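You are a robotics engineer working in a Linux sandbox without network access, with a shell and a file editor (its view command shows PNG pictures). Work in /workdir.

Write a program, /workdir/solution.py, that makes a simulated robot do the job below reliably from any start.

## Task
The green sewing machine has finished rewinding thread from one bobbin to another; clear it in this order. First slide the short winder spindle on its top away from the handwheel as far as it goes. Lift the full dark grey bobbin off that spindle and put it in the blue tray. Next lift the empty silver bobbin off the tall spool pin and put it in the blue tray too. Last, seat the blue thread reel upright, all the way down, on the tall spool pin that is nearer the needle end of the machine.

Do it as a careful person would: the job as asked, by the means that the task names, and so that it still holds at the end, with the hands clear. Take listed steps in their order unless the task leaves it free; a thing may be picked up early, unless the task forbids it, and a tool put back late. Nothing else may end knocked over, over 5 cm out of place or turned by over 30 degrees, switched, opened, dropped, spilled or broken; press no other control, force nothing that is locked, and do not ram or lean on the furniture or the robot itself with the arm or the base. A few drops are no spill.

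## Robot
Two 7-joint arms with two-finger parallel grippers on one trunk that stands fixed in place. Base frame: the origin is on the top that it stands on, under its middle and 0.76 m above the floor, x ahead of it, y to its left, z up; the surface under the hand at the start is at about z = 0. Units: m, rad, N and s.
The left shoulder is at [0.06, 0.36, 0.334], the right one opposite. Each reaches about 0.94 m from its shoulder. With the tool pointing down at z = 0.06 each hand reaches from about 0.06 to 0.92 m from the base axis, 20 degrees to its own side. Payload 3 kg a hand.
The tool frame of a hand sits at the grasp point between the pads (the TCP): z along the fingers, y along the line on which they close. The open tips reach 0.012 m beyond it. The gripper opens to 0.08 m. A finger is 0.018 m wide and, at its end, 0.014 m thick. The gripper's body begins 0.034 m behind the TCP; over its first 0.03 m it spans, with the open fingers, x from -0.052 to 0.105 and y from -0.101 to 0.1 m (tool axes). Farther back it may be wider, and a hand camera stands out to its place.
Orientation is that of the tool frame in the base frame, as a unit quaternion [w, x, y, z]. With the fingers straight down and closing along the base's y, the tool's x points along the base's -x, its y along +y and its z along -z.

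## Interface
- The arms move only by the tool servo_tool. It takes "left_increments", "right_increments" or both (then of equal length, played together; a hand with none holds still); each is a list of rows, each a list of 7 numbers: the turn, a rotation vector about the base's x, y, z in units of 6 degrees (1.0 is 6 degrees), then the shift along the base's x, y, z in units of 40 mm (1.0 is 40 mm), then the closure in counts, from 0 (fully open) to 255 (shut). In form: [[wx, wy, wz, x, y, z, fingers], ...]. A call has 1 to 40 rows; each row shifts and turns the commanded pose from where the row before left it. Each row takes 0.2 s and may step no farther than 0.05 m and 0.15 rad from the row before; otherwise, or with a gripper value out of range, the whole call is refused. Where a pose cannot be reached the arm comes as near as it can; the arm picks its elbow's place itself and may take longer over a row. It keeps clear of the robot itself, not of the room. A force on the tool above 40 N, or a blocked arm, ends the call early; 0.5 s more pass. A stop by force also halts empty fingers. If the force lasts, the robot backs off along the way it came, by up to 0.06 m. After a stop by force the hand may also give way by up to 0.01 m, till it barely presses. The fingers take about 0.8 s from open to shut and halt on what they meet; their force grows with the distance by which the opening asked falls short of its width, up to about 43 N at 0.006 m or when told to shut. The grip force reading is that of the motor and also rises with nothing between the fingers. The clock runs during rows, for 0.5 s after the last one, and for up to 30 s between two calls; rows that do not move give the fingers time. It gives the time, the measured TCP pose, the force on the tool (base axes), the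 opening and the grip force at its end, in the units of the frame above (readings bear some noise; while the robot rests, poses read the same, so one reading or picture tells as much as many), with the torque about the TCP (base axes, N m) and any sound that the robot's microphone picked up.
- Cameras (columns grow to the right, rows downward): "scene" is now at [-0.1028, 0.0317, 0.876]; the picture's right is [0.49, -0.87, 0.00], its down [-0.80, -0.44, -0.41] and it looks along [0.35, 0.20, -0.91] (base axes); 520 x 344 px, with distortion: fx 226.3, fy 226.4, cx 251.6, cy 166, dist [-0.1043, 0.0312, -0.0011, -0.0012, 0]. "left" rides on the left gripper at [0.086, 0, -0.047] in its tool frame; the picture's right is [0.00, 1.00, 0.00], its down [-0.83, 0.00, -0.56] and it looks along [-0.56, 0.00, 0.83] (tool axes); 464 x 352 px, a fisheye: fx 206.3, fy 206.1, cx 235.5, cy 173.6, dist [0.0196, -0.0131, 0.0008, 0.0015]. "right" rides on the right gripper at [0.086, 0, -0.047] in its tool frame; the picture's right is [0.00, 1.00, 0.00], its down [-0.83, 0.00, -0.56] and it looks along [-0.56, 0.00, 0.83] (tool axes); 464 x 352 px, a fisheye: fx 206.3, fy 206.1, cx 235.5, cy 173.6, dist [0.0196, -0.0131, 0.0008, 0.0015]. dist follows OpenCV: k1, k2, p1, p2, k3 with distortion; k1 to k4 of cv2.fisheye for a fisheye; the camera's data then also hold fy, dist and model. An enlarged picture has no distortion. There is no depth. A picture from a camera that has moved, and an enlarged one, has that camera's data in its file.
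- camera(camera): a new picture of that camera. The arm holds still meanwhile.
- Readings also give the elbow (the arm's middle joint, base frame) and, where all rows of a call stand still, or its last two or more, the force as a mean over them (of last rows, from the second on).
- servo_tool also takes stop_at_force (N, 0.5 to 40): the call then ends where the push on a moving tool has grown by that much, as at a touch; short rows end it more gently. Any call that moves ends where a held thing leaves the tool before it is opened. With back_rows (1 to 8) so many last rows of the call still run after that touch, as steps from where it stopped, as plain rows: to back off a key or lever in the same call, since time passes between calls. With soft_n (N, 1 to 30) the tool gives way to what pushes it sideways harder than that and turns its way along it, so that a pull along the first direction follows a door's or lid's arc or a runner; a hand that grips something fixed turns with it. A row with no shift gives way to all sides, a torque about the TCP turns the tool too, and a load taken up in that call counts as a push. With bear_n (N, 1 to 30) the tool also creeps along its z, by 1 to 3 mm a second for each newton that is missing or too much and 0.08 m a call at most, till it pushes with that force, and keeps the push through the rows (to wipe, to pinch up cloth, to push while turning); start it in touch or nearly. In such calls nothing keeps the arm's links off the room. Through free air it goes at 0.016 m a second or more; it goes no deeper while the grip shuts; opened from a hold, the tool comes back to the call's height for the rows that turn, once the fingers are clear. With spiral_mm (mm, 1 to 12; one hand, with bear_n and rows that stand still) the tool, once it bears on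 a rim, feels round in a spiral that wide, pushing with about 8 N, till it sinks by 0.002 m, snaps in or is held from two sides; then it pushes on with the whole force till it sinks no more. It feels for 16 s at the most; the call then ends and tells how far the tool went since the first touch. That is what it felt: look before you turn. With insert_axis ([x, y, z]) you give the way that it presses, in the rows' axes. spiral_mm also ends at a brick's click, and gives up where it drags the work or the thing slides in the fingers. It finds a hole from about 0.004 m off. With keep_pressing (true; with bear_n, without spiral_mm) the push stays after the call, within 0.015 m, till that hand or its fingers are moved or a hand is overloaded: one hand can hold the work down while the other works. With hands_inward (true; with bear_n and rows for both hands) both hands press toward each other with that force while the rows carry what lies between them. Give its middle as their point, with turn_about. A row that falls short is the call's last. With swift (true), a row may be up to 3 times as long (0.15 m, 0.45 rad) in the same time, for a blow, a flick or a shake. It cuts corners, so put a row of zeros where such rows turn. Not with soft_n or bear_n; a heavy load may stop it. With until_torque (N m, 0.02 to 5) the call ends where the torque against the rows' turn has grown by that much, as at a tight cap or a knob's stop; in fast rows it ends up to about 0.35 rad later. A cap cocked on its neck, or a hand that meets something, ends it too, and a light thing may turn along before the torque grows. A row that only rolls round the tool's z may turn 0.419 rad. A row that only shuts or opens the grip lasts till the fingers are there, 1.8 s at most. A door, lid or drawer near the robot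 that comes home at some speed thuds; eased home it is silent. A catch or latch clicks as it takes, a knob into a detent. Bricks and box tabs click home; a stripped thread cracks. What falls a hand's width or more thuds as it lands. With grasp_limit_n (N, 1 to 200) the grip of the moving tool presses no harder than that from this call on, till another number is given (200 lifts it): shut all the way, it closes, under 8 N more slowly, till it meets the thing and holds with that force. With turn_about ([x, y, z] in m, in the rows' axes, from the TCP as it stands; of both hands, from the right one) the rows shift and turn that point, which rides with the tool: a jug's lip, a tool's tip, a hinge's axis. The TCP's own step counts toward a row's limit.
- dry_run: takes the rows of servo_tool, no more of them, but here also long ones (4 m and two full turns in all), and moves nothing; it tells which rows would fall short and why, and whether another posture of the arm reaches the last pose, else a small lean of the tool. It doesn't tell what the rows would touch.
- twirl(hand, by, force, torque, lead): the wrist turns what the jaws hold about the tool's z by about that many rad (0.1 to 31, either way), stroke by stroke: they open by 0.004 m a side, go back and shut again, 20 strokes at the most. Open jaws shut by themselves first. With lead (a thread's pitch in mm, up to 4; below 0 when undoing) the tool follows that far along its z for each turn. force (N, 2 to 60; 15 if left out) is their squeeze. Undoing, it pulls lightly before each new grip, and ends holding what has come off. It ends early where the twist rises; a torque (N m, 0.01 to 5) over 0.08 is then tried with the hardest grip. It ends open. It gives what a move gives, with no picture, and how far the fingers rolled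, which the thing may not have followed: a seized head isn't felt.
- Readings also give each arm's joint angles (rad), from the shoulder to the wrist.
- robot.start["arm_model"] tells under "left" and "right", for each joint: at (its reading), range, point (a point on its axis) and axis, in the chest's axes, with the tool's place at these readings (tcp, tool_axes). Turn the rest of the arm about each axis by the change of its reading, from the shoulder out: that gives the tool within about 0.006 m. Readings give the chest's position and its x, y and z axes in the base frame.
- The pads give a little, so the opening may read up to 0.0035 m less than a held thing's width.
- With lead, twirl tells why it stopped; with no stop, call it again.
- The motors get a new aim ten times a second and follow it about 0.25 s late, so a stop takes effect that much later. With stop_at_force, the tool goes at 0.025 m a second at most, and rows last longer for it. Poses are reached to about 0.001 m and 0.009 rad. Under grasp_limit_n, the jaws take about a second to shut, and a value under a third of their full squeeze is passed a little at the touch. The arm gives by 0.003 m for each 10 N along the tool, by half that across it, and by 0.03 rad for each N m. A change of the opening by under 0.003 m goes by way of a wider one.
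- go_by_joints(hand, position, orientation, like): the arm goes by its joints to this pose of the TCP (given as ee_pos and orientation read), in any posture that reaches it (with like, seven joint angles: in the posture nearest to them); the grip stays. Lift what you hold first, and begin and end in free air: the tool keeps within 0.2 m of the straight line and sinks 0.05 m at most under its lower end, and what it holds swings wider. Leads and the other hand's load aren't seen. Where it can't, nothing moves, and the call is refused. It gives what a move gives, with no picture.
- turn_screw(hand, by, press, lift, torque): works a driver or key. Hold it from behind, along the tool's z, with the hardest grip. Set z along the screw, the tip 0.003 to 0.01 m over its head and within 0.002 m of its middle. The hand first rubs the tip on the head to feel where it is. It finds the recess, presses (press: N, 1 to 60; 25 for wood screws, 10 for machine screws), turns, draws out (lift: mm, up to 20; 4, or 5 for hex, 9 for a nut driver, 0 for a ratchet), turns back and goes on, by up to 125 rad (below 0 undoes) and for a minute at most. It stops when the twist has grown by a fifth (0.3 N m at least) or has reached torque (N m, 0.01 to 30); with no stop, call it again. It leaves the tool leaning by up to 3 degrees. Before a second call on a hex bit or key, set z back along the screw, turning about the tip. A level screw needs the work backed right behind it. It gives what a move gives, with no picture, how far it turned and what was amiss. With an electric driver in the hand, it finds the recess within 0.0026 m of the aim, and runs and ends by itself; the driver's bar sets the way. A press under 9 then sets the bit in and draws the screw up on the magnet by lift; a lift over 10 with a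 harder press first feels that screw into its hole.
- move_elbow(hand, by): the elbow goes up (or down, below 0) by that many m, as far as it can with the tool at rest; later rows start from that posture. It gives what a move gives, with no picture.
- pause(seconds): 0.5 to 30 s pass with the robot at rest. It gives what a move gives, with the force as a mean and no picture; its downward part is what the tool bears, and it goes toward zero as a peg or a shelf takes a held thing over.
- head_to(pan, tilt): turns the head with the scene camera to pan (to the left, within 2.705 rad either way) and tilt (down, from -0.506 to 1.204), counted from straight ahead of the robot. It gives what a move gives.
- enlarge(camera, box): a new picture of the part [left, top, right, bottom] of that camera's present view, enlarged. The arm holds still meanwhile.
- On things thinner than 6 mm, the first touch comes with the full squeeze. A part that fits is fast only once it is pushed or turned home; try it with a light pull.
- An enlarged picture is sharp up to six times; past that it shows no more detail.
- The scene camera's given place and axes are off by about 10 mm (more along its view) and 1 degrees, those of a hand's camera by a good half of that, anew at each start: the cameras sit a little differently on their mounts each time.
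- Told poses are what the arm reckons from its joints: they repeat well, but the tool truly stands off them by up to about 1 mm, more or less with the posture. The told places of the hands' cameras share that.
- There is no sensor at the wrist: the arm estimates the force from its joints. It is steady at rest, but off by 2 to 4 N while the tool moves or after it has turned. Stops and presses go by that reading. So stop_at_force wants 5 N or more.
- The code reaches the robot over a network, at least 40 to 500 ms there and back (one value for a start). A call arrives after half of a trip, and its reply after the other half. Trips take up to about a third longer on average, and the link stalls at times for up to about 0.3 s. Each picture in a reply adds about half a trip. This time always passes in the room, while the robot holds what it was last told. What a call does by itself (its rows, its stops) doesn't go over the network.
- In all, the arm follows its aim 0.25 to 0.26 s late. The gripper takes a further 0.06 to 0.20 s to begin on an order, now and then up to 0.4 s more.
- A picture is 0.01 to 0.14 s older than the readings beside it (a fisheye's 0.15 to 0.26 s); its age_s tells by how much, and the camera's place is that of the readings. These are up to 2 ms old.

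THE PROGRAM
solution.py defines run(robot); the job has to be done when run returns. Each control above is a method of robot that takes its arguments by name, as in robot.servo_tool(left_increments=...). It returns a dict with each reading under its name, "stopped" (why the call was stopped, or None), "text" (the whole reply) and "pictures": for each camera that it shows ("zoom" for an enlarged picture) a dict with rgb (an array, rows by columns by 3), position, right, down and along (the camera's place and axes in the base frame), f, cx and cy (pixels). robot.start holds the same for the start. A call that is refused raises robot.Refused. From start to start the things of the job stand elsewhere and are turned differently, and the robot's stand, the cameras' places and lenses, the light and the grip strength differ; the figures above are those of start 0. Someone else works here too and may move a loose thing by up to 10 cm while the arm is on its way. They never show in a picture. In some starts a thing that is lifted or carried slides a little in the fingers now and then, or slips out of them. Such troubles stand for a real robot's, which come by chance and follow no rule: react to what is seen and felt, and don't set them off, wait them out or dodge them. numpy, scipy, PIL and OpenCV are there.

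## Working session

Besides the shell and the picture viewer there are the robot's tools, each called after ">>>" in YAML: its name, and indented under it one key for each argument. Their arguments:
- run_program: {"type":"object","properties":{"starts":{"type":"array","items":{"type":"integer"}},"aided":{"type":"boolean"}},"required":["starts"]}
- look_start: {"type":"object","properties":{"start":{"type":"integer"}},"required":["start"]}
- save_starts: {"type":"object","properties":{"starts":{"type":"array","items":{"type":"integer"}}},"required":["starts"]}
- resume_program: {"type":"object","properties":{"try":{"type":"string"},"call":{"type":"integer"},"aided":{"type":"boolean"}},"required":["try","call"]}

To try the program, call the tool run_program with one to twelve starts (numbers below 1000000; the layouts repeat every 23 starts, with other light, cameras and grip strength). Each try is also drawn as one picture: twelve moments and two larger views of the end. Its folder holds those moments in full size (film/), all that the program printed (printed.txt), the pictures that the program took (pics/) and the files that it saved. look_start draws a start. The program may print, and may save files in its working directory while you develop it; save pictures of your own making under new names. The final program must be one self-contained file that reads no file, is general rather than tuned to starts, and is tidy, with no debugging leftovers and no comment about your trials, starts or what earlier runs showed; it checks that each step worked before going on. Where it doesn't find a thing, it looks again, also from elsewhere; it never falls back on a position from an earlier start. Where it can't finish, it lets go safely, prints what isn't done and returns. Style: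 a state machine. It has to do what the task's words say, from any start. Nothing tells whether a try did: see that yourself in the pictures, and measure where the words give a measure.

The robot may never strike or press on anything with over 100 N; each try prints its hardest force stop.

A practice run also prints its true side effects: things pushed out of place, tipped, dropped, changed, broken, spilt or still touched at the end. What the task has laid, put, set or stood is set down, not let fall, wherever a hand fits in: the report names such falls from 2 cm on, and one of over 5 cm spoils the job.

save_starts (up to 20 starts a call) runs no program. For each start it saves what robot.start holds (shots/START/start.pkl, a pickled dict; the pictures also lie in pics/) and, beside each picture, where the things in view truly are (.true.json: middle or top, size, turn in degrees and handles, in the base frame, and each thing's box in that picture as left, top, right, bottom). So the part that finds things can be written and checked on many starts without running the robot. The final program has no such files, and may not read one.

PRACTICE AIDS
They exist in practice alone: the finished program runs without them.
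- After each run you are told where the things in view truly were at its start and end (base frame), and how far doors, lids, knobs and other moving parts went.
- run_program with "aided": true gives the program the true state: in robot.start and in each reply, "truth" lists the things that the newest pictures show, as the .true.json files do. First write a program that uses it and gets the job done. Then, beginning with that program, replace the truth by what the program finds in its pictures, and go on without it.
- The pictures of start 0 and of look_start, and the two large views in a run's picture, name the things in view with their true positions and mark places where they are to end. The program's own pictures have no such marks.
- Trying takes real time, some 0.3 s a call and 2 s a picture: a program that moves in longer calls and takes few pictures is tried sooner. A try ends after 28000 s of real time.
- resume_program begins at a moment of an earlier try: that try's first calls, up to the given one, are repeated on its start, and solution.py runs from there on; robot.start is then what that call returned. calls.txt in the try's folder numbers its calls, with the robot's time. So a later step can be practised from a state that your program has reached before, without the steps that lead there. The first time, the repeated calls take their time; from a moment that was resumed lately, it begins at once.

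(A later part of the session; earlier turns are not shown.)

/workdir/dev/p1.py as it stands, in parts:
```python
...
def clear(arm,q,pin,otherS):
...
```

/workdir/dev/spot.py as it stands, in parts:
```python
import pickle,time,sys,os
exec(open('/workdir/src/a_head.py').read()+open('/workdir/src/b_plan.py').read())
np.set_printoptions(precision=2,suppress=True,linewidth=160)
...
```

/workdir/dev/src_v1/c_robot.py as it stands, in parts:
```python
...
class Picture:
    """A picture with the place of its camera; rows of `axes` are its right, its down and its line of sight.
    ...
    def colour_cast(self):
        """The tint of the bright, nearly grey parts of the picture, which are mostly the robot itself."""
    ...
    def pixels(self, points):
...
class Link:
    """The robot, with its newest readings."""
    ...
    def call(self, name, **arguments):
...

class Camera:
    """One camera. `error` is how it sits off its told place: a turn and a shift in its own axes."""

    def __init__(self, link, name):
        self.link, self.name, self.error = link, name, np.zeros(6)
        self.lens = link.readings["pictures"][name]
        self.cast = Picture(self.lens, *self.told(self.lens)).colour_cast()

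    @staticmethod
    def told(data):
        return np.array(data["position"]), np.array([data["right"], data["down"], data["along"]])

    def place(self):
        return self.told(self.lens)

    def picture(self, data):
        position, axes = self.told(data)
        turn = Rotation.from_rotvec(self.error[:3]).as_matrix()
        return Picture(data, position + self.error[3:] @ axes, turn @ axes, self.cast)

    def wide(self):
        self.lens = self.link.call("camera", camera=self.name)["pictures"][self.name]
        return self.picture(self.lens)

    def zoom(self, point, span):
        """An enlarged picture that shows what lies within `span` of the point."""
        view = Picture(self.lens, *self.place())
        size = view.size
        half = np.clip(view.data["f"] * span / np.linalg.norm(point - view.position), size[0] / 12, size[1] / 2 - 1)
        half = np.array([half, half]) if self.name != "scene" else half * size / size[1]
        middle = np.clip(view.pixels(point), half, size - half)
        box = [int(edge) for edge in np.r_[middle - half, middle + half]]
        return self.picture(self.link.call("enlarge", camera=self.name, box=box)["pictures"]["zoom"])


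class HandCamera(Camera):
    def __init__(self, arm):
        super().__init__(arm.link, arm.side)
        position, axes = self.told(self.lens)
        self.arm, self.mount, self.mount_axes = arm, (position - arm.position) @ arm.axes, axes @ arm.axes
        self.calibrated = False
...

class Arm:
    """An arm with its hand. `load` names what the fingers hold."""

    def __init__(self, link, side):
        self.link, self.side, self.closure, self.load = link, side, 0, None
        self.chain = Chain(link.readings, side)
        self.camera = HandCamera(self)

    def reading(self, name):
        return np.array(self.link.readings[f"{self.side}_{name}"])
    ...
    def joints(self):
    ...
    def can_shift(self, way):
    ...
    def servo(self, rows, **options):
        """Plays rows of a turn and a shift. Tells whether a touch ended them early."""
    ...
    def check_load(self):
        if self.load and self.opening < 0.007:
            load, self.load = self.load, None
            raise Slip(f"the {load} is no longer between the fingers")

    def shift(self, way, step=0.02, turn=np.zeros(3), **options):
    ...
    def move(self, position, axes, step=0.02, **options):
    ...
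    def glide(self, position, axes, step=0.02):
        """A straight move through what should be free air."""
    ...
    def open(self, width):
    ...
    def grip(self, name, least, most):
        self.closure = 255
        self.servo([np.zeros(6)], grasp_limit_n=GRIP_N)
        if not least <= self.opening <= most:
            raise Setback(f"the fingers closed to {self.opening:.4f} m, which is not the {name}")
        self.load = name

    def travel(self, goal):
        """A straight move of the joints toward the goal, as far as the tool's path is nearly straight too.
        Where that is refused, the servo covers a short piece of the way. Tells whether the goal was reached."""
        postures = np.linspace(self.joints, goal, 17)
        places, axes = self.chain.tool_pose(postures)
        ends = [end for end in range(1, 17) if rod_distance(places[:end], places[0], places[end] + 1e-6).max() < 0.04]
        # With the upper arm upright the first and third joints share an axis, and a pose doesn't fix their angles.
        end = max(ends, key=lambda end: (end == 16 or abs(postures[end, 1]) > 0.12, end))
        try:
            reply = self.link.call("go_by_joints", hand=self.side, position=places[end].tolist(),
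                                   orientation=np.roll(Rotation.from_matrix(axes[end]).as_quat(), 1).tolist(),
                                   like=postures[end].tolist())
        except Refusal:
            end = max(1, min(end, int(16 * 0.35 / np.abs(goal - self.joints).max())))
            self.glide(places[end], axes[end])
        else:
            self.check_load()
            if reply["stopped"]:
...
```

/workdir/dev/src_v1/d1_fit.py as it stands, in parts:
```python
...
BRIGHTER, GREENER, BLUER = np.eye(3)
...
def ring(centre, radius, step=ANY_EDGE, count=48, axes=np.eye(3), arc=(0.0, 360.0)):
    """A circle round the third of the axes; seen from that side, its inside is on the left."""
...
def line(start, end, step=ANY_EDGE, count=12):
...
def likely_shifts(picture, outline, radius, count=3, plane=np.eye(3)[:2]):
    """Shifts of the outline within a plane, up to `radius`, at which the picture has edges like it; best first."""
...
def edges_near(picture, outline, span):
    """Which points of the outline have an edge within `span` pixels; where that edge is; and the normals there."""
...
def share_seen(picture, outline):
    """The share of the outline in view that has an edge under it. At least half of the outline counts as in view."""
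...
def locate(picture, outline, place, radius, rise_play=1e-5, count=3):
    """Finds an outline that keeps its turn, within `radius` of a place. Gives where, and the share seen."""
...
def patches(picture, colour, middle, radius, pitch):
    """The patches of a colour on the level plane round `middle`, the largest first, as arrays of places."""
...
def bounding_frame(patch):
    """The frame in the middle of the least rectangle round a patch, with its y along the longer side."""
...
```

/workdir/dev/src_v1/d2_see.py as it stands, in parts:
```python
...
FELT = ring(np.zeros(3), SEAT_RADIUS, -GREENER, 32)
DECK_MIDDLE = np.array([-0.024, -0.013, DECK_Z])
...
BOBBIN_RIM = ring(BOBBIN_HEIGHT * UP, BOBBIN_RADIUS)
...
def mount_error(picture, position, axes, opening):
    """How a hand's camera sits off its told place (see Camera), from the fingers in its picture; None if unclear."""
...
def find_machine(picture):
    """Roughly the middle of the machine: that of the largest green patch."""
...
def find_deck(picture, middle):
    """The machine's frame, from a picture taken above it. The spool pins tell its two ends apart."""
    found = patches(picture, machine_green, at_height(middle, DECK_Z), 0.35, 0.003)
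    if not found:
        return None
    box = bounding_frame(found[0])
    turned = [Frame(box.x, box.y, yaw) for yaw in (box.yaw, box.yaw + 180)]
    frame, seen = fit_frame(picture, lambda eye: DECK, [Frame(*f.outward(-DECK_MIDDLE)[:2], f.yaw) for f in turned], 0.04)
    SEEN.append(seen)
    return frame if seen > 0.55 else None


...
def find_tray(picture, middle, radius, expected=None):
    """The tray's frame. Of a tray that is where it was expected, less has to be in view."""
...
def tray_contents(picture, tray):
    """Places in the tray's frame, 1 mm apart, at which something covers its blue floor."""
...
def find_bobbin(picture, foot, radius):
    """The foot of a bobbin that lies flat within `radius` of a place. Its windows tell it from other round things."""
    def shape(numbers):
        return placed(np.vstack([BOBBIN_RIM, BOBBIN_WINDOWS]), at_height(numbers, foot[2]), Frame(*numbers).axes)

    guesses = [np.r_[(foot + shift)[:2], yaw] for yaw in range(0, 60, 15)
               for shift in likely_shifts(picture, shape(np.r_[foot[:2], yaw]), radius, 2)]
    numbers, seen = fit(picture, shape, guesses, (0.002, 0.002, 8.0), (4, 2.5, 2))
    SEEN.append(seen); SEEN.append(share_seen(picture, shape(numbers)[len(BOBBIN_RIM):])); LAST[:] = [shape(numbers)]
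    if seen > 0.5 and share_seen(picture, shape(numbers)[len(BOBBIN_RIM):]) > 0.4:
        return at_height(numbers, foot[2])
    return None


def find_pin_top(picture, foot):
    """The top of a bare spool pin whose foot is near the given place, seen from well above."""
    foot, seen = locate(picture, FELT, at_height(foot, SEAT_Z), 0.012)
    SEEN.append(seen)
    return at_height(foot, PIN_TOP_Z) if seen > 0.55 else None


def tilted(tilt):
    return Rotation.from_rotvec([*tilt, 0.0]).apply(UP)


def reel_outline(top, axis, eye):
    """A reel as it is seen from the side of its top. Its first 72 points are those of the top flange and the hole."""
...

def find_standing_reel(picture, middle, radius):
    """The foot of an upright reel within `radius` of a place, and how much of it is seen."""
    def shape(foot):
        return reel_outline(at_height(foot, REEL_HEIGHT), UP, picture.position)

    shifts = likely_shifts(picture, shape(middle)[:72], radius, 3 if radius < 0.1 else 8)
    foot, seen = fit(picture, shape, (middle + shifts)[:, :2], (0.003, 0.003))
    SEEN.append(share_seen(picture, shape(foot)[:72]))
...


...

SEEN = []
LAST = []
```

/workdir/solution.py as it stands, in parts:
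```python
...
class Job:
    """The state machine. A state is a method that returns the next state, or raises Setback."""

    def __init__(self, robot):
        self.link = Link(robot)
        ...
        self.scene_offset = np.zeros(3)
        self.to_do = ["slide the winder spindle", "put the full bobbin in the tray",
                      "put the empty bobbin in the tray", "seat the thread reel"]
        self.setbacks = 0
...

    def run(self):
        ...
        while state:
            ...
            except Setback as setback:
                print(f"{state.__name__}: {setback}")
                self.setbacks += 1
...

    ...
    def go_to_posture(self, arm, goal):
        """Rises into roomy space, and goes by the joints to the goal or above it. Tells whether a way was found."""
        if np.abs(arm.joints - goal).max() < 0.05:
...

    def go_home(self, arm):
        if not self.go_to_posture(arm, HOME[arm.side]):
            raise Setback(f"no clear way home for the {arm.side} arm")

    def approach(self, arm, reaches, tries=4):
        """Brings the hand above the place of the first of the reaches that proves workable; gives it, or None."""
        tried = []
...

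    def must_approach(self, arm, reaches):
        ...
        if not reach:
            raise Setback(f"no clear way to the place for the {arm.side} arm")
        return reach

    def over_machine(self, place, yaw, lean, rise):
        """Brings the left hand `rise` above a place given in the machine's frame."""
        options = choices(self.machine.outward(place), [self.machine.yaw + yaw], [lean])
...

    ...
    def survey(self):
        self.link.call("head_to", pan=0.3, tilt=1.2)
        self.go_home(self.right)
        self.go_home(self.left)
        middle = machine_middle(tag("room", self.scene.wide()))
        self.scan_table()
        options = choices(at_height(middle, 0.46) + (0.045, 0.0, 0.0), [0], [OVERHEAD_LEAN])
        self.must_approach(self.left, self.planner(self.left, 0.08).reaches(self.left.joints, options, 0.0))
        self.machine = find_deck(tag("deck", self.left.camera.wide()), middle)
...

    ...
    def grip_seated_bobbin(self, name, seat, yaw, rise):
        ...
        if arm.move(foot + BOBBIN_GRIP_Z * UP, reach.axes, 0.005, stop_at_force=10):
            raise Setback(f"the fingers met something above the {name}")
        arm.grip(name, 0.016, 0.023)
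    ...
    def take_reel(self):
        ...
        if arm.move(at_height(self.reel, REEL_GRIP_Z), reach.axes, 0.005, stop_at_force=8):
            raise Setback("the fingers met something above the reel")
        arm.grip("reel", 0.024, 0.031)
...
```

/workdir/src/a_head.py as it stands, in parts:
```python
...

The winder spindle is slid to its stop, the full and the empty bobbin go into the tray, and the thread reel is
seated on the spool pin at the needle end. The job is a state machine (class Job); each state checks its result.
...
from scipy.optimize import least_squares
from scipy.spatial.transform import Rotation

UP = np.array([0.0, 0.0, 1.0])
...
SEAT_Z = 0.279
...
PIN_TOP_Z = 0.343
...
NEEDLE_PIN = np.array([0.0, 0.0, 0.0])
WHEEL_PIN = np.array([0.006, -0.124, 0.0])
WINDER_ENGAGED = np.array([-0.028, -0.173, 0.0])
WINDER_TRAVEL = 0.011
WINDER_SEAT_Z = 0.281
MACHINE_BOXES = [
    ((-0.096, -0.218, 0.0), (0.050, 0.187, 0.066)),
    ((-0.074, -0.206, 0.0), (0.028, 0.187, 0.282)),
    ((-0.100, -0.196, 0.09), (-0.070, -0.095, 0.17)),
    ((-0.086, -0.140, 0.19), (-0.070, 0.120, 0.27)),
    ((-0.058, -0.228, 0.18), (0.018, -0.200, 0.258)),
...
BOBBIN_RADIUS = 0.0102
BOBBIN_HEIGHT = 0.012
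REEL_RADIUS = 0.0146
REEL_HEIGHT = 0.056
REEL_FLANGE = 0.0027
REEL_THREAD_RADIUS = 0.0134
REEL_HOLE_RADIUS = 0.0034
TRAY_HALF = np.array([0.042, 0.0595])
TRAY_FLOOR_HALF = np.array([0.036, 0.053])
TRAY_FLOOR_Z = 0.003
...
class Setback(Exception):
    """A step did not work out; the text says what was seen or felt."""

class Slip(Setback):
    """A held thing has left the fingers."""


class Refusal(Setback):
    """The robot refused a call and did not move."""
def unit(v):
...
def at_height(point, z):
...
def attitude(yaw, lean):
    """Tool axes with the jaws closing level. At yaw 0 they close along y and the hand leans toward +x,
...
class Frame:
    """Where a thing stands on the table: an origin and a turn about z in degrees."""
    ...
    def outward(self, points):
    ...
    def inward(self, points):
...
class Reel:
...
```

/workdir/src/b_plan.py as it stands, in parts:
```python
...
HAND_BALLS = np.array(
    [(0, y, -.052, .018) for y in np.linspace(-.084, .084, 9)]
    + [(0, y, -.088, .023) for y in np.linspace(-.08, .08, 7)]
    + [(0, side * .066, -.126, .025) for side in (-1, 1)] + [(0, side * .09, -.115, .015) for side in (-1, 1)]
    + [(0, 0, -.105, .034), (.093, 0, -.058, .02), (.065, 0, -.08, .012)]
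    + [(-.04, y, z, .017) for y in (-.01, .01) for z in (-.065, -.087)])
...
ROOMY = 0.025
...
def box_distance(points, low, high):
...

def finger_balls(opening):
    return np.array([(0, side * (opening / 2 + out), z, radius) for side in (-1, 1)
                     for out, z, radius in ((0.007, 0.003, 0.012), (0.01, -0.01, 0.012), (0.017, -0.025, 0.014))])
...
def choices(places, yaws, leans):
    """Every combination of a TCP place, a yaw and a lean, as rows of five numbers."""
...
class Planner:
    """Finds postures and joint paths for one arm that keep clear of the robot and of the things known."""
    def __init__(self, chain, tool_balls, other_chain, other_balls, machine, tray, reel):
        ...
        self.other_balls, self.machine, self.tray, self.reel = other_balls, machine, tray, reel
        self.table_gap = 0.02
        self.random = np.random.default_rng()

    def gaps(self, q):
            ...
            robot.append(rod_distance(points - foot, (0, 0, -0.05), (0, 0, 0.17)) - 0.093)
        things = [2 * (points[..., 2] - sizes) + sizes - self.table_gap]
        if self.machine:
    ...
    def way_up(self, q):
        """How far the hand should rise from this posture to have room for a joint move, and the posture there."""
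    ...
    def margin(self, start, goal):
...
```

```bash
cd /workdir && python3 - <<'EOF'
import re
s = open('src/b_plan.py').read()
s = s.replace("        self.table_gap = 0.02\n", "").replace("+ sizes - self.table_gap]", "+ sizes - 0.02]")
s = s.replace('''def finger_balls(opening):
    return np.array([(0, side * (opening / 2 + out), z, radius) for side in (-1, 1)''', '''def finger_balls(opening, shortened=0.0):
    return np.array([(0, side * (opening / 2 + out), z - shortened, radius) for side in (-1, 1)''')
open('src/b_plan.py','w').write(s)

s = open('src/c_robot.py').read()
a = s.index("class Camera:"); b = s.index("class Arm:")
s = s[:a] + '''class Camera:
    """One camera. `error` is how it sits off its told place: a turn and a shift in its own axes."""

    def __init__(self, link, name):
        self.link, self.name, self.error, self.calibrated = link, name, np.zeros(6), False
        self.lens = link.readings["pictures"][name]
        self.cast = Picture(self.lens, *self.told(self.lens)).colour_cast()

    @staticmethod
    def told(data):
        return np.array(data["position"]), np.array([data["right"], data["down"], data["along"]])

    def place(self):
        return self.told(self.lens)

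    def corrected(self, position, axes):
        return position + self.error[3:] @ axes, Rotation.from_rotvec(self.error[:3]).as_matrix() @ axes

    def picture(self, data):
        return Picture(data, *self.corrected(*self.told(data)), self.cast)

    def wide(self):
        self.lens = self.link.call("camera", camera=self.name)["pictures"][self.name]
        return self.picture(self.lens)

    def zoom(self, point, span):
        """An enlarged picture that shows what lies within `span` of the point."""
        view = Picture(self.lens, *self.corrected(*self.place()))
        size = view.size
        half = np.clip(view.data["f"] * span / np.linalg.norm(point - view.position), size[0] / 12, size[1] / 2 - 1)
        half = half * size / size[1] if self.name == "scene" else np.array([half, half])
        middle = np.clip(view.pixels(point), half, size - half)
        box = [int(edge) for edge in np.r_[middle - half, middle + half]]
        return self.picture(self.link.call("enlarge", camera=self.name, box=box)["pictures"]["zoom"])


class HandCamera(Camera):
    def __init__(self, arm):
        super().__init__(arm.link, arm.side)
        position, axes = self.told(self.lens)
        self.arm, self.mount, self.mount_axes = arm, (position - arm.position) @ arm.axes, axes @ arm.axes

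    def place(self):
        return self.arm.position + self.arm.axes @ self.mount, self.mount_axes @ self.arm.axes.T

    def picture(self, data):
        picture, arm = super().picture(data), self.arm
        picture.hand = arm.position, arm.axes, arm.opening, bool(arm.load)
        return picture

    def close_up(self, point, span):
        """An enlarged picture for things that the hand doesn't hide, such as its own fingers and what they hold."""
        picture = self.zoom(point, span)
        picture.hand = None
        return picture


@dataclass
class Load:
    """A round thing in the fingers. It stands upright when the hand has this lean, its foot `depth` under the TCP."""
    name: str
    radius: float
    lean: float
    depth: float

    @property
    def balls(self):
        down = -UP @ attitude(0, self.lean)
        return np.array([(*(drop * down), self.radius + 0.003)
                         for drop in np.linspace(0, self.depth - 0.8 * self.radius, 3)])


''' + s[b:]
s = s.replace('''    """An arm with its hand. `load` names what the fingers hold."""''', '''    """An arm with its hand. `load` is what the fingers carry, if anything."""''')
s = s.replace('''raise Slip(f"the {load} is no longer between the fingers")''', '''raise Setback(f"the {load.name} is no longer between the fingers")''')
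s = s.replace('''            raise Setback(f"the fingers closed to {self.opening:.4f} m, which is not the {name}")
        self.load = name
''', '''            raise Setback(f"the fingers closed to {self.opening:.4f} m, which is not the {name}")

    def lift(self, load, height):
        self.load = load
        if self.shift(height * UP, 0.005, stop_at_force=15):
            self.load = None
            raise Setback(f"the {load.name} does not come free")

    def set_down(self, reach, opening):
        """Lowers the load till it stands at the reach's place, lets go and rises."""
        self.glide(reach.place + 0.025 * UP, reach.axes, 0.01)
        for _ in range(3):
            self.shift((reach.place[2] - 0.009 - self.position[2]) * UP, 0.002, stop_at_force=6)
            if self.position[2] < reach.place[2] + 0.004:
                break
        if self.position[2] > reach.place[2] + 0.012:
            raise Setback(f"the {self.load.name} met something above its place")
        self.open(opening)
        self.shift(0.07 * UP, 0.01)
''')
open('src/c_robot.py','w').write(s)

s = open('src/a_head.py').read()
s = s.replace('''class Slip(Setback):
    """A held thing has left the fingers."""


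''', '')
open('src/a_head.py','w').write(s)

s = open('src/d2_see.py').read()
s = re.sub(r"\n *SEEN\.append.*", "", s).replace("\n\nSEEN = []\nLAST = []\n", "")
s = s.replace("if seen > 0.5 and share_seen(picture, shape(numbers)[len(BOBBIN_RIM):]) > 0.4:", "if seen > 0.42 and share_seen(picture, shape(numbers)[len(BOBBIN_RIM):]) > 0.33:")
s = s.replace("    return frame if seen > 0.55 else None\n", "    return frame if seen > 0.5 else None\n")
a = s.index("def find_pin_top"); b = s.index("def tilted")
s = s[:a] + '''def find_felt(picture, place):
    """The middle of the felt disc round a spool pin that stands near the given place."""
    middle, seen = locate(picture, FELT, at_height(place, SEAT_Z), 0.012)
    return middle if seen > 0.55 else None


''' + s[b:]
a = s.index("def find_standing_reel")
s = s[:a] + '''def lying_reel_outline(middle, yaw, eye):
    """A reel that lies along the given direction: both sides of its thread, and where that meets the flanges."""
    axis = Frame(0, 0, yaw).axes[:, 0]
    toward = unit(eye - middle - ((eye - middle) @ axis) * axis)
    axes = np.c_[toward, np.cross(axis, toward), axis]
    end, side = (REEL_HEIGHT / 2 - REEL_FLANGE) * axis, REEL_THREAD_RADIUS * axes[:, 1]
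    return np.vstack([part for sign in (1, -1) for part in (
        line(middle + sign * (side + 0.8 * end), middle + sign * (side - 0.8 * end), -BLUER, 16),
        ring(middle + sign * end, REEL_RADIUS - 0.0006, -sign * BRIGHTER, 16, axes, (-65, 65)))])


def reel_candidates(picture, middle, radius):
    """Places within `radius` at which the reel may be: round white tops, and patches of its thread's blue."""
    top = np.vstack([ring(at_height(middle, REEL_HEIGHT), REEL_RADIUS, BLUER, 24),
                     ring(at_height(middle, REEL_HEIGHT), REEL_HOLE_RADIUS, -BRIGHTER, 8)])
    tops = list(at_height(middle, REEL_HEIGHT / 2) + likely_shifts(picture, top, radius, 4))
    blues = [patch.mean(axis=0) for patch in patches(picture, thread_blue, at_height(middle, REEL_RADIUS), radius, 0.002)
             if 40 < len(patch) < 700]
    return tops[:1] + blues[:3] + tops[1:]


def find_reel(picture, middle, radius):
    """The reel, standing or lying within `radius` of a place."""
    def standing(place):
        return reel_outline(at_height(place, REEL_HEIGHT), UP, picture.position)

    def lying(numbers):
        return lying_reel_outline(at_height(numbers, REEL_RADIUS), numbers[2], picture.position)

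    guesses = (middle + likely_shifts(picture, standing(middle)[:72], radius))[:, :2]
    place, _ = fit(picture, standing, guesses, (0.003, 0.003))
    if share_seen(picture, standing(place)[:48]) > 0.6 and share_seen(picture, standing(place)[48:72]) > 0.5:
        return Reel(at_height(place, REEL_HEIGHT / 2), UP)
    for patch in patches(picture, thread_blue, at_height(middle, REEL_RADIUS), radius + 0.03, 0.001)[:2]:
        box = bounding_frame(patch)
        guesses = [np.r_[box.x, box.y, box.yaw + 90] + shift for shift in
                   likely_shifts(picture, lying([box.x, box.y, box.yaw + 90]), 0.015)]
        numbers, seen = fit(picture, lying, guesses, (0.004, 0.004, 10.0), (12, 6, 4, 2.5))
        if seen > 0.65:
            return Reel(at_height(numbers, REEL_RADIUS), Frame(*numbers).axes[:, 0])
    return None


def find_held_reel(picture, top):
    """A reel that is about upright, with its top near the given place. Its tilt shows where its foot is in view."""
    def shape(numbers):
        return reel_outline(numbers[:3], tilted(numbers[3:]), picture.position)

    def end(top):
        return shape(np.r_[top, 0, 0])[:72]

    starts = top + np.outer((-0.012, -0.008, -0.004, 0.0, 0.004), UP)
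    top, seen = fit(picture, end, [start + likely_shifts(picture, end(start), 0.012, 1)[0] for start in starts],
                    [0.004] * 3)
    if seen < 0.5:
        return None
    guesses = [np.r_[top, 0, 0]] + [np.r_[top, tilt * picture.axes[0, :2]] for tilt in np.arange(-0.3, 0.31, 0.04)]
    guesses.sort(key=lambda guess: -edges_near(picture, shape(guess)[72:], 4)[0].sum())
    numbers, seen = fit(picture, shape, guesses[:3], (0.002, 0.002, 0.002, 0.04, 0.04))
    axis = tilted(numbers[3:])
    return Reel(numbers[:3] - REEL_HEIGHT / 2 * axis, axis) if seen > 0.6 else None


def reel_height_on_pin(picture, pin):
    """How far above its seat a reel is on the spool pin with this foot; None if no reel is seen on it."""
    rim = ring(np.zeros(3), REEL_RADIUS)
    fits = [locate(picture, rim, at_height(pin, SEAT_Z + REEL_HEIGHT + rise), 0.006, 0.01, 2)
            for rise in (0.0, 0.012, 0.024, 0.036, 0.048)]
    top, seen = max((result for result in fits if np.linalg.norm((result[0] - pin)[:2]) < 0.006),
                    key=lambda result: result[1], default=(None, 0.0))
    return top[2] - SEAT_Z - REEL_HEIGHT if seen > 0.7 else None
'''
open('src/d2_see.py','w').write(s)
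EOF
cat > src/e_job.py <<'EOF'


# ---------------------------------------------------------------- the job

WINDER, FULL_BOBBIN, EMPTY_BOBBIN, REEL = "winder spindle", "full bobbin", "empty bobbin", "thread reel"
STEPS = {WINDER: "slide the winder spindle to its stop", FULL_BOBBIN: "put the full bobbin in the tray",
         EMPTY_BOBBIN: "put the empty bobbin in the tray", REEL: "seat the thread reel on its spool pin"}
# Where a bobbin's foot is in the machine's frame (the winder's halfway along its slot), and the yaw to grip it with.
BOBBIN_SEATS = {FULL_BOBBIN: (WINDER_ENGAGED + (0.0, WINDER_TRAVEL / 2, WINDER_SEAT_Z), -90),
                EMPTY_BOBBIN: (NEEDLE_PIN + SEAT_Z * UP, 0)}

HOME = {"left": np.array([-1.45, 0.2, 1.15, 1.6, -0.2, 1.6, 0.0]),
        "right": np.array([0.0, -0.3, 0.0, 1.8, 0.0, 1.6, 0.0])}
TABLE_MIDDLE, TABLE_RADIUS = np.array([0.17, 0.07, 0.0]), 0.32
VANTAGES = [(0.24, 0.12, 0.42), (0.42, 0.0, 0.42), (0.22, 0.45, 0.45)]
ALL_YAWS = np.arange(-180, 180, 10)
OVERHEAD_LEAN = 34
BOBBIN_LEAN = 40
BOBBIN_GRIP_Z = 0.017
BOBBIN_AREA_MM2 = 320
REEL_GRIP_Z = 0.044
REEL_OPENING = 0.046
SEATING_LEANS = (15, 25, 35, 45)
FETCHING_LEANS = (-15, 0, 15, 30, 45, 60, 70)
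LYING_LEAN = -20
LEAST_ROOM = 0.003
MOST_SETBACKS = 16


def tray_spots(tray, contents, load):
    """Ways to set a bobbin down in the tray (see choices), and a bonus for each. The fingers keep clear of the walls
    and of the contents, and places near an end are preferred, to leave room for more."""
    rim = [(BOBBIN_RADIUS * np.cos(angle), BOBBIN_RADIUS * np.sin(angle)) for angle in np.arange(0, 6.28, 0.5)]
    fingers = [(x, side * y) for side in (-1, 1) for x in (-0.014, -0.004, 0.007) for y in (0.012, 0.02, 0.028)]
    footprint = np.array(rim + fingers + [(0.013, side * y) for side in (-1, 1) for y in (0.02, 0.031)])
    spots = np.array([(x, y) for x in np.arange(-0.02, 0.021, 0.002) for y in np.arange(-0.04, 0.041, 0.002)])
    taken = cKDTree(np.vstack([contents, (1.0, 1.0)]))
    options = []
    for yaw in ALL_YAWS:
        points = spots[:, None] + footprint @ Frame(0, 0, yaw).axes[:2, :2].T
        clearance = np.minimum((TRAY_FLOOR_HALF - np.abs(points)).min(axis=-1), taken.query(points)[0] - 0.002).min(axis=1)
        clearance = np.where(taken.query(spots)[0] > BOBBIN_RADIUS, clearance, -0.02)
        bonus = 3 * np.minimum(clearance, 0.004) + 0.06 * np.abs(spots[:, 1])
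        best = bonus.argmax()
        options.append((*tray.outward((*spots[best], TRAY_FLOOR_Z + load.depth)), tray.yaw + yaw, load.lean, bonus[best]))
    options = np.array(options)
    options = options[options[:, 5] > options[:, 5].max() - 0.012]
    return options[:, :5], options[:, 5]


class Job:
    """The state machine. A state is a method that returns the next state, or raises Setback."""

    def __init__(self, robot):
        self.link = Link(robot)
        self.left, self.right = Arm(self.link, "left"), Arm(self.link, "right")
        self.scene = Camera(self.link, "scene")
        self.machine = self.tray = self.reel = None
        self.to_do = list(STEPS)

    def run(self):
        state, setbacks = self.survey, 0
        while state:
            try:
                state = state()
            except Setback as setback:
                print(f"{state.__name__}: {setback}")
                setbacks += 1
                state = (self.regroup if setbacks <= MOST_SETBACKS else
                         self.give_up if setbacks <= MOST_SETBACKS + 3 else None)
        for step in self.to_do:
            print(f"not done: {STEPS[step]}")

    @property
    def carrier(self):
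        return next((arm for arm in (self.left, self.right) if arm.load), None)

    def next_step(self):
        arm = self.carrier
        if arm and arm.load.name != REEL:
            return self.stow_bobbin
        if arm:
            return self.seat_reel if arm is self.left and arm.load.lean in SEATING_LEANS else self.move_reel
        if not self.to_do:
            return self.withdraw
        return {WINDER: self.slide_winder, REEL: self.take_reel}.get(self.to_do[0], self.take_bobbin)

    def step_done(self):
        print(f"done: {STEPS[self.to_do.pop(0)]}")
        return self.next_step

    # ------------------------------------------------------------ getting about

    def planner(self, arm, riding=np.empty((0, 4)), mind_reel=True):
        """A planner for what is known now. `riding` are balls that stand for the fingers and their load."""
        other = self.right if arm is self.left else self.left
        centres, radii = other.chain.balls(other.joints[None], np.vstack([HAND_BALLS, finger_balls(0.08)]))
        return Planner(arm.chain, riding, other.chain, (centres[0], radii), self.machine, self.tray,
                       self.reel if mind_reel else None)

    def go_to_posture(self, arm, goal):
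        """Rises into roomy space, and goes by the joints to the goal or above it. Tells whether a way was found."""
        planner = self.planner(arm, np.vstack([finger_balls(arm.opening), *([arm.load.balls] if arm.load else [])]))
        (rise, start), (_, above) = planner.way_up(arm.joints), planner.way_up(goal)
        if min(np.abs(arm.joints - posture).max() for posture in (goal, above)) < 0.08:
            return True
        path = planner.path(start, above)
        if path and rise:
            arm.glide(arm.position + rise * UP, arm.axes)
        for _ in range(25):
            if path and not planner.free(arm.joints, path[0], planner.margin(arm.joints, above) - 0.005):
                path = planner.path(arm.joints, above)
            if not path:
                break
            if arm.travel(path[0]):
                path.pop(0)
                if not path:
                    return True
        return False

    def go_home(self, *arms):
        for arm in arms:
            if not self.go_to_posture(arm, HOME[arm.side]):
                raise Setback(f"no clear way home for the {arm.side} arm")

    def approach(self, arm, reaches, tries=4):
        """Brings the hand above the place of the first of the reaches that proves workable; gives it, or None."""
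        tried = []
        for reach in reaches:
            if len(tried) == tries:
                break
            if reach.room < LEAST_ROOM or any(np.abs(reach.entry - other).max() < 0.5 for other in tried):
                continue
            tried.append(reach.entry)
            if self.go_to_posture(arm, reach.entry) and arm.can_shift(reach.place - arm.position):
                arm.glide(reach.place + reach.rise * UP, reach.axes)
                return reach
        return None

    def must_approach(self, arm, reaches):
        reach = self.approach(arm, reaches)
        if not reach:
            raise Setback(f"no clear way to the place for the {arm.side} arm")
        return reach

    def over_machine(self, place, yaw, lean, rise):
        """Brings the left hand `rise` above a place given in the machine's frame."""
        options = choices(self.machine.outward(place), [self.machine.yaw + yaw], [lean])
        return self.must_approach(self.left, self.planner(self.left).reaches(self.left.joints, options, rise))

    def hover(self, arm, options):
        """Brings the hand to one of the options, to look from there."""
        return self.approach(arm, self.planner(arm, finger_balls(arm.opening)).reaches(arm.joints, options, 0.0))

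    def get_clear(self):
        """Lets go of whatever isn't being carried, and raises the hands that are low."""
        for arm in (self.left, self.right):
            for _ in range(2):
                if arm.closure == 255 and not arm.load:
                    arm.open(min(arm.opening + 0.01, 0.08))
                rise = min(0.08, 0.42 - arm.position[2])
                if rise < 0.01 or not arm.can_shift(rise * UP) or not arm.shift(rise * UP, 0.005, stop_at_force=15):
                    break
                arm.load = None

    def regroup(self):
        self.get_clear()
        return self.survey

    def withdraw(self):
        self.go_home(self.right, self.left)

    def give_up(self):
        self.get_clear()
        if self.carrier:
            self.put_on_table(self.carrier, self.free_spots(self.carrier.load))
        return self.withdraw

    # ------------------------------------------------------------ looking

    def calibrate(self, arm):
        """Finds how the hand's camera really sits, from a picture of the fingers."""
        camera = arm.camera
        for opening in (0.03, 0.04, 0.02):
            if not camera.calibrated:
                arm.open(opening)
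                error = mount_error(camera.close_up(arm.position, opening / 2 + 0.03), arm.position, arm.axes, arm.opening)
                if error is not None:
                    camera.error, camera.calibrated = error, True
        if not camera.calibrated:
            raise Setback(f"the {arm.side} camera can't make out the fingers")

    def table_views(self):
        """Cameras with their pictures of the table: the head's first, then the left hand's from several places."""
        yield self.scene, self.scene.zoom(TABLE_MIDDLE, TABLE_RADIUS)
        yield self.scene, self.scene.wide()
        for place in VANTAGES:
            if self.hover(self.left, choices(place, np.arange(-120, 31, 30), [OVERHEAD_LEAN])):
                yield self.left.camera, self.left.camera.wide()

    def spot_reel(self, camera, picture, middle, radius):
        """Looks closely at each place of the picture that may be the reel. Reels behind the machine don't count."""
        for place in reel_candidates(picture, middle, radius):
            if self.machine.inward(place)[0] < 0.1 or self.machine.inward(place)[1] < 0.0:
                reel = find_reel(camera.zoom(place + 0.01 * UP, 0.055), place, 0.02)
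                if reel:
                    return reel
        return None

    def look_for_machine(self):
        arm = self.left
        for pan in (0.7, -0.1, 0.3):
            self.link.call("head_to", pan=0.3, tilt=1.2)
            middle = find_machine(self.scene.wide())
            if middle is not None:
                break
        else:
            middle = find_machine(arm.camera.wide())
        if middle is None:
            raise Setback("the machine is not to be seen")
        yaw = 0.0
        for height in (0.46, 0.44, 0.5):
            place = Frame(*middle[:2], yaw).outward((0.045, 0.0, height))
            if not self.hover(arm, choices(place, [yaw], [OVERHEAD_LEAN])):
                continue
            self.calibrate(arm)
            machine = find_deck(arm.camera.wide(), middle)
            if machine:
                self.machine, middle, yaw = machine, machine.outward(DECK_MIDDLE), machine.yaw
                if abs(machine.inward(arm.camera.place()[0])[0] - DECK_MIDDLE[0]) < 0.02:
                    return
        raise Setback("the machine's top is not made out")

    def survey(self):
        """Finds the machine, the tray and the reel, or sees that they are still in their places."""
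        self.go_home(self.right, self.left)
        if not self.carrier:
            self.look_for_machine()
            if self.to_do == [REEL] and self.reel_height() is not None:
                return self.press_reel_home
            self.go_home(self.left)
        for camera, picture in self.table_views():
            tray = find_tray(picture, TABLE_MIDDLE, 0.45)
            if tray:
                self.tray = tray
                if not (self.carrier and self.carrier.load.name == REEL):
                    self.reel = self.spot_reel(camera, picture, TABLE_MIDDLE, TABLE_RADIUS) or self.reel
                return self.next_step
        raise Setback("the tray is not to be seen")

    # ------------------------------------------------------------ the bobbins

    def grip_bobbin(self, arm, name, reach, foot):
        """From above the reach's place, looks for the bobbin and grips it. Gives its foot, or None if it isn't there."""
        found = False
        for offset in ((0.0, 0.0, reach.rise), (0.025, 0.025, reach.rise), (-0.025, -0.025, reach.rise), (0.0, 0.0, 0.02)):
            if found == (offset[2] < reach.rise):
                arm.glide(foot + BOBBIN_GRIP_Z * UP + offset, reach.axes)
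                seen = find_bobbin(arm.camera.zoom(foot + BOBBIN_HEIGHT * UP, 0.032), foot, 0.004 if found else 0.012)
                if seen is not None:
                    foot, found = seen, True
                    arm.glide(foot + (BOBBIN_GRIP_Z + offset[2]) * UP, reach.axes)
        if not found:
            return None
        if arm.move(foot + BOBBIN_GRIP_Z * UP, reach.axes, 0.005, stop_at_force=10):
            raise Setback(f"the fingers met something above the {name}")
        arm.grip(name, 0.016, 0.023)
        return foot

    def grip_seated_bobbin(self, name):
        seat, yaw = BOBBIN_SEATS[name]
        self.left.open(0.04)
        reach = self.over_machine(seat + BOBBIN_GRIP_Z * UP, yaw, BOBBIN_LEAN, 0.08)
        return self.grip_bobbin(self.left, name, reach, self.machine.outward(seat))

    def slide_winder(self):
        """Slides the spindle by the bobbin on it till it stops, and sees that it is at the end of its slot."""
        arm, away = self.left, self.machine.axes[:, 1]
        foot = self.grip_seated_bobbin(FULL_BOBBIN)
        if foot is None:
            raise Setback("no bobbin is seen on the winder")
        for force in (7, 10, 14):
            start = arm.position
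            stopped = arm.shift((WINDER_TRAVEL + 0.008) * away, 0.0015, stop_at_force=force)
            foot = foot + at_height(arm.position - start, 0.0)
            picture = arm.camera.close_up(self.machine.outward(WHEEL_PIN + WINDER_ENGAGED) / 2 + foot / 2, 0.06)
            bobbin, felt = find_bobbin(picture, foot, 0.005), find_felt(picture, self.machine.outward(WHEEL_PIN))
            if bobbin is None or felt is None:
                bobbin, felt = foot, self.machine.outward(WHEEL_PIN)
            if stopped and (bobbin - felt) @ away + (WHEEL_PIN - WINDER_ENGAGED)[1] > WINDER_TRAVEL - 0.002:
                self.step_done()
                return self.lift_bobbin
        raise Setback("the winder spindle is short of its stop")

    def take_bobbin(self):
        if self.grip_seated_bobbin(self.to_do[0]) is None:
            raise Setback(f"the {self.to_do[0]} is not on its seat")
        return self.lift_bobbin

    def lift_bobbin(self):
        self.left.lift(Load(self.to_do[0], BOBBIN_RADIUS, BOBBIN_LEAN, BOBBIN_GRIP_Z), 0.08)
        return self.stow_bobbin

    def look_into_tray(self, arm):
        """Finds the tray anew from above, with the hand beside the line of sight. Gives what lies in it."""
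        for _ in range(3):
            was = self.tray
            options = [(*Frame(was.x, was.y, yaw).outward((0.055, 0.0, 0.15)), yaw, BOBBIN_LEAN)
                       for yaw in was.yaw + np.array([-110, -90, -70, 70, 90, 110])]
            if not self.hover(arm, np.array(options)):
                raise Setback("no clear way to above the tray")
            picture = arm.camera.wide()
            tray = find_tray(picture, (was.x, was.y), 0.25)
            if not tray:
                break
            self.tray, shift = tray, np.array([tray.x - was.x, tray.y - was.y, 0.0])
            if not self.scene.calibrated and np.linalg.norm(shift) < 0.035:
                self.scene.error[3:], self.scene.calibrated = self.scene.place()[1] @ shift, True
                self.reel = self.reel and Reel(self.reel.middle + shift, self.reel.axis)
            if np.linalg.norm(shift) < 0.02:
                return picture, tray_contents(arm.camera.zoom(tray.outward(0.01 * UP), 0.075), tray)
        raise Setback("the tray is not where it was")

    def stow_bobbin(self):
        arm = self.carrier
        for _ in range(4):
            picture, before = self.look_into_tray(arm)
            self.reel = find_reel(picture, self.tray.outward(np.zeros(3)), 0.16) or self.reel
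            options, bonus = tray_spots(self.tray, before, arm.load)
            reach = self.must_approach(arm, self.planner(arm).reaches(arm.joints, options, 0.04, bonus))
            tray = find_tray(arm.camera.wide(), reach.place, 0.1, self.tray)
            if tray and np.linalg.norm(tray.inward(reach.place) - self.tray.inward(reach.place)) < 0.004:
                break
        else:
            raise Setback("the tray does not stay in its place")
        name = arm.load.name
        arm.set_down(reach, 0.026)
        _, after = self.look_into_tray(arm)
        if len(after) < len(before) + BOBBIN_AREA_MM2 / 3:
            raise Setback(f"the {name} is not seen in the tray")
        return self.step_done()

    # ------------------------------------------------------------ the reel

    def reel_reaches(self, arm, leans):
        """Ways to grip the reel near one end. The end of a lying reel that points along the yaw will be its foot."""
        reel = self.reel
        if reel.upright:
            options, fingers = choices(at_height(reel.middle, REEL_GRIP_Z), ALL_YAWS, leans), finger_balls(REEL_OPENING)
        else:
            options = np.array([(*self.reel_grip_place(yaw), yaw, LYING_LEAN) for axis in (reel.axis, -reel.axis)
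                                for yaw in [np.degrees(np.arctan2(axis[1], axis[0]))]])
            fingers = finger_balls(REEL_OPENING, 0.015)
        return self.planner(arm, fingers, mind_reel=False).reaches(arm.joints, options, 0.065, yaw_play=5 * reel.upright)

    def reel_grip_place(self, yaw):
        if self.reel.upright:
            return at_height(self.reel.middle, REEL_GRIP_Z)
        return Frame(*self.reel.middle[:2], yaw).outward((REEL_HEIGHT / 2 - REEL_GRIP_Z, 0.0, REEL_RADIUS + 0.004))

    def approach_reel(self):
        """Prefers a grip with which the left hand can seat the reel at once, unless that is cramped."""
        plans = [(self.left, self.reel_reaches(self.left, SEATING_LEANS))]
        if plans[0][1] and plans[0][1][0].room > 0.014 and (reach := self.approach(*plans[0], 2)):
            return self.left, reach
        plans = [(arm, self.reel_reaches(arm, FETCHING_LEANS)) for arm in (self.left, self.right)]
        for arm, reaches in sorted(plans, key=lambda plan: -plan[1][0].room if plan[1] else 0.0):
            self.go_home(self.right if arm is self.left else self.left)
            if reach := self.approach(arm, reaches, 3):
                return arm, reach
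        raise Setback("no clear way to the reel")

    def take_reel(self):
        self.go_home(self.right, self.left)
        self.reel = next(filter(None, (self.spot_reel(camera, picture, TABLE_MIDDLE, TABLE_RADIUS + 0.1)
                                       for camera, picture in self.table_views())), None)
        if not self.reel:
            raise Setback("the reel is not to be seen")
        for _ in range(4):
            arm, reach = self.approach_reel()
            self.calibrate(arm)
            arm.open(REEL_OPENING)
            was = self.reel
            self.reel = (find_reel(arm.camera.zoom(was.middle + 0.01 * UP, 0.065), was.middle, 0.03)
                         or self.spot_reel(arm.camera, arm.camera.wide(), was.middle, 0.15))
            if not self.reel:
                raise Setback("the reel is no longer where it was")
            if np.linalg.norm(self.reel.middle - was.middle) < 0.008 and abs(self.reel.axis @ was.axis) > 0.99:
                break
        else:
            raise Setback("the reel does not stay in its place")
        arm.glide(self.reel_grip_place(reach.yaw) + 0.035 * UP, reach.axes)
        was = self.reel
        self.reel = find_reel(arm.camera.zoom(was.middle + 0.01 * UP, 0.05), was.middle, 0.008)
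        if not self.reel:
            raise Setback("the reel is no longer where it was")
        arm.glide(self.reel_grip_place(reach.yaw) + 0.035 * UP, reach.axes)
        if arm.move(self.reel_grip_place(reach.yaw), reach.axes, 0.005, stop_at_force=8):
            raise Setback("the fingers met something above the reel")
        arm.grip(REEL, 0.024, 0.031)
        lean, self.reel = reach.lean + 90 * (not was.upright), None
        arm.lift(Load(REEL, REEL_RADIUS, lean, REEL_GRIP_Z), 0.065)
        return self.next_step

    def free_spots(self, load):
        """TCP places in front of the robot at which a load can be stood on the table."""
        spots = np.array([(x, y, load.depth) for x in np.arange(0.12, 0.35, 0.02) for y in np.arange(-0.02, 0.25, 0.02)])
        free = box_distance(self.tray.inward(spots)[:, :2], -TRAY_HALF, TRAY_HALF) > 0.04
        free &= box_distance(self.machine.inward(spots), *MACHINE_BOXES[0]) > 0.04
        if self.reel:
            free &= np.linalg.norm((spots - self.reel.middle)[:, :2], axis=1) > 0.07
        return spots[free]

    def put_on_table(self, arm, spots):
        opening = arm.opening + 0.02
        planner = self.planner(arm, finger_balls(opening, 0.015))
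        reach = self.must_approach(arm, planner.reaches(arm.joints, choices(spots, ALL_YAWS, [arm.load.lean]), 0.06))
        arm.set_down(reach, opening)
        return reach

    def move_reel(self):
        """Stands the reel where the left hand can take it with a grip that is fit for seating it."""
        arm = self.carrier
        left = Planner(self.left.chain, finger_balls(REEL_OPENING), self.right.chain, (np.ones((1, 3)), np.zeros(1)),
                       self.machine, self.tray, None)
        options = choices(self.free_spots(arm.load), np.arange(-130, 1, 10), SEATING_LEANS)
        good = left.reaches(HOME["left"], options, 0.065)
        if not good:
            raise Setback("no place is free to stand the reel")
        reach = self.put_on_table(arm, np.unique([r.place for r in good if r.room > min(good[0].room, ROOMY) - 0.003], axis=0))
        self.reel = Reel(at_height(reach.place, REEL_HEIGHT / 2), UP)
        return self.take_reel

    def seat_reel(self):
        """Sees the reel's foot and the pin in one pose, brings the one over the other and feels the reel down."""
        arm, load, back = self.left, self.left.load, self.machine.axes[:, 0]
        reach = self.over_machine(NEEDLE_PIN + (SEAT_Z + load.depth) * UP, 0, load.lean, 0.09)
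        pin = self.machine.outward(NEEDLE_PIN)
        for offset in (0.035, 0.05):
            arm.glide(at_height(pin, PIN_TOP_Z + load.depth + 0.02) + offset * back, reach.axes)
            felt = find_felt(arm.camera.close_up(at_height(pin, SEAT_Z), 0.03), pin)
            reel = find_held_reel(arm.camera.close_up(arm.position - 0.012 * UP, 0.042),
                                  arm.position + (REEL_HEIGHT - load.depth) * UP)
            if reel and felt is not None:
                break
        else:
            raise Setback("the reel and the pin are not both made out")
        foot = (reel.foot - arm.position) @ arm.axes
        axes = Rotation.from_rotvec(np.cross(reel.axis, UP)).as_matrix() @ arm.axes

        def foot_z():
            return (arm.position + arm.axes @ foot)[2]

        for height in (0.012, 0.005, 0.004):
            arm.glide(at_height(felt, PIN_TOP_Z + height) - axes @ foot, axes)
        if arm.shift(-0.014 * UP, 0.001, stop_at_force=6):
            arm.servo([np.zeros(6)] * 3, bear_n=6, spiral_mm=4, insert_axis=[0, 0, -1])
        if foot_z() > PIN_TOP_Z - 0.005:
            raise Setback("the pin has not found the reel's hole")
        for _ in range(3):
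            if foot_z() > SEAT_Z + 0.002:
                arm.shift((SEAT_Z - 0.006 - foot_z()) * UP, 0.003, stop_at_force=8)
        arm.open(REEL_OPENING)
        arm.shift(0.08 * UP, 0.01)
        return self.press_reel_home

    def reel_height(self):
        pin = self.machine.outward(NEEDLE_PIN)
        return reel_height_on_pin(self.left.camera.zoom(at_height(pin, SEAT_Z + REEL_HEIGHT), 0.04), pin)

    def press_reel_home(self):
        """Sees whether the reel is all the way down on the pin, and pushes it down if it is not."""
        arm = self.left
        arm.open(REEL_OPENING)
        for _ in range(3):
            reach = self.over_machine(NEEDLE_PIN + (SEAT_Z + REEL_GRIP_Z) * UP, 0, OVERHEAD_LEAN, 0.09)
            height = self.reel_height()
            if height is None:
                raise Setback("the reel is not seen on the pin")
            if height < 0.003:
                return self.step_done()
            if arm.move(reach.place + height * UP, reach.axes, 0.005, stop_at_force=10):
                break
            arm.grip(REEL, 0.024, 0.031)
            arm.shift(-(height + 0.005) * UP, 0.002, stop_at_force=12)
            arm.open(REEL_OPENING)
            arm.shift(0.08 * UP, 0.01)
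        raise Setback("the reel is not all the way down")


def run(robot):
    Job(robot).run()
EOF
sed -i 's/^from scipy.spatial.transform import Rotation/from scipy.spatial import cKDTree\nfrom scipy.spatial.transform import Rotation/' src/a_head.py
cat > dev/aid.py <<'EOF'


# ---- development aids
import pickle, builtins, sys, time
_logf = open("log.txt", "w")
_print = builtins.print
def log(*a):
    _print(*a, file=_logf, flush=True)
def print(*a):
    log("##", *a)
    if not str(a[0]).startswith("done"): _print(*a)
np.set_printoptions(precision=4, suppress=True, linewidth=200)
TRUTH, LOG, KNOWN, NCALL = {}, [], set(), [0]
def _learn(reply):
    t = reply.get("truth")
    if t:
        things = t if isinstance(t, list) else t.get("things", [])
        for th in things:
            if th["name"] == "thread reel" and th["centre"][0] > .45 and th["centre"][1] > .5: continue
            if th["name"] == "bobbin" and not TRUTH.get("bobbin") is None and th is not [t for t in things if t["name"] == "bobbin"][0]:
                TRUTH["red bobbin"] = th; continue
            TRUTH[th["name"]] = th
_call = Link.call
def _call2(self, name, **a):
    NCALL[0] += 1
    try:
        r = _call(self, name, **a)
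    except Setback as e:
        log("    REFUSED", str(e)[:200], np.round(a.get("like", 0), 2))
        raise
    _learn(r)
    extra = {k: v for k, v in r.items() if k not in KNOWN and not any(w in k for w in ("mean force", "joints allow", "times; it", "taken", "stopped in row", "every row"))}
    stop = r.get("stopped")
    s = "right" if "right_increments" in a or a.get("hand") == "right" else "left"
    if stop or (extra and name != "dry_run"):
        log("   ", name, "t", r.get("t"), "at", r.get(s + "_ee_pos"), "F", r.get(s + "_ft_force"), "w", r.get(s + "_gripper_width"), "stopped", stop and ("touch" if "as much as was asked" in stop else stop[:160]), str(extra)[:200])
    if name == "go_by_joints":
        d = np.array(r[a["hand"] + "_joint angles"]) - a["like"]
        if np.abs(d).max() > 0.3: log("    joints off", np.round(a["like"], 2), np.round(d, 2))
    return r
Link.call = _call2
def _save(cls):
    inner = cls.picture
    def picture(self, data):
        p = inner(self, data)
        if cls is Camera and isinstance(self, HandCamera): return p
        f = sys._getframe(1)
        while f.f_code.co_name in ("wide", "zoom", "close_up", "picture", "<genexpr>"): f = f.f_back
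        d = dict(data); d["rgb"] = cv2.imencode(".png", np.asarray(d["rgb"], np.uint8))[1]
        LOG.append(1); p.number = len(LOG)
        pickle.dump(dict(tag=f.f_code.co_name, data=d, readings={k: v for k, v in self.link.readings.items() if k != "pictures"}, truth=dict(TRUTH),
                         error=self.error.copy(), cast=self.cast, hand=p.hand), open(f"p{len(LOG):03d}_{f.f_code.co_name}.pkl", "wb"))
        return p
    cls.picture = picture
_save(Camera); _save(HandCamera)
_SEEN = []
_fit = fit
def fit(*a, **k):
    r = _fit(*a, **k); _SEEN.append(round(float(r[1]), 2)); return r
def _short(r):
    if isinstance(r, Frame): return f"({r.x:.4f} {r.y:.4f} {r.yaw:.1f})"
    if isinstance(r, Reel): return f"{r.middle} {np.round(r.axis, 3)}"
    if isinstance(r, np.ndarray) and r.ndim == 2: return f"{len(r)} points"
    return r
def _watch(name):
    inner = globals()[name]
    def f(picture, *a, **k):
        _SEEN.clear(); t = time.process_time(); r = inner(picture, *a, **k)
        log(f"    p{getattr(picture, 'number', 0)} {name} ->", _short(r), _SEEN, f"{time.process_time() - t:.1f}s"); return r
    globals()[name] = f
for _n in [n for n in globals() if n.startswith("find_")] + ["mount_error", "tray_contents", "reel_height_on_pin"]: _watch(_n)
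def _trace(name):
    inner = getattr(Job, name)
    def f(self, *a, **k):
        r = self.link.readings
        if name == "approach":
            res = inner(self, *a, **k)
            log(f"  [{r['t']}] approach {a[0].side}", res and f"{res.place} yaw {res.yaw:.0f} lean {res.lean} room {res.room:.3f} {np.round(res.entry, 2)}")
            return res
        log(f"[{r['t']}] call {NCALL[0]} {name} w{r['left_gripper_width']}/{r['right_gripper_width']}")
        return inner(self, *a, **k)
    f.__name__ = name
    setattr(Job, name, f)
for _n in "approach survey regroup slide_winder take_bobbin retrieve_bobbin lift_bobbin stow_bobbin take_reel move_reel seat_reel press_reel_home withdraw give_up".split():
    if hasattr(Job, _n): _trace(_n)
_init = Link.__init__
def _init2(self, robot):
    pics = dict(robot.start.get("pictures", {}))
    last = {}
    for c in ("scene", "left", "right"):
        if c not in pics:
            r = robot.camera(camera=c); pics[c] = r["pictures"][c]; _learn(r)
    if "left_ee_pos" not in robot.start:
        last = robot.pause(seconds=0.5)
    _init(self, robot); self.readings.update(last); self.readings["pictures"] = pics
    KNOWN.update(self.readings.keys()); KNOWN.update(["truth", "stopped", "text", "pictures"]); _learn(robot.start)
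Link.__init__ = _init2
EOF
python3 - <<'EOF'
s = open('/workdir/src/e_job.py').read()
s = s.replace('''        for pan in (0.7, -0.1, 0.3):
            self.link.call("head_to", pan=0.3, tilt=1.2)
            middle = find_machine(self.scene.wide())
            if middle is not None:
                break
        else:
            middle = find_machine(arm.camera.wide())
        if middle is None:
''', '''        self.link.call("head_to", pan=0.3, tilt=1.2)
        for camera in (self.scene, arm.camera, self.right.camera):
            middle = find_machine(camera.wide())
            if middle is not None:
                break
        else:
''')
s = s.replace("arm.camera.close_up(self.machine.outward(WHEEL_PIN + WINDER_ENGAGED) / 2 + foot / 2, 0.06)", "arm.camera.close_up((self.machine.outward(WHEEL_PIN + SEAT_Z * UP) + foot) / 2, 0.045)")
open('/workdir/src/e_job.py','w').write(s)
EOF
cat > dev/mk.sh <<'EOF'
#!/bin/bash
# usage: mk.sh [extra files]
cd /workdir; cat src/a_head.py src/b_plan.py src/c_robot.py src/d1_fit.py src/d2_see.py src/e_job.py "$@" > solution.py; python3 -m py_compile solution.py
EOF
dev/mk.sh dev/aid.py; python3 -m pyflakes solution.py 2>/dev/null | head; wc -l solution.py
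```

```text
1604 solution.py
```

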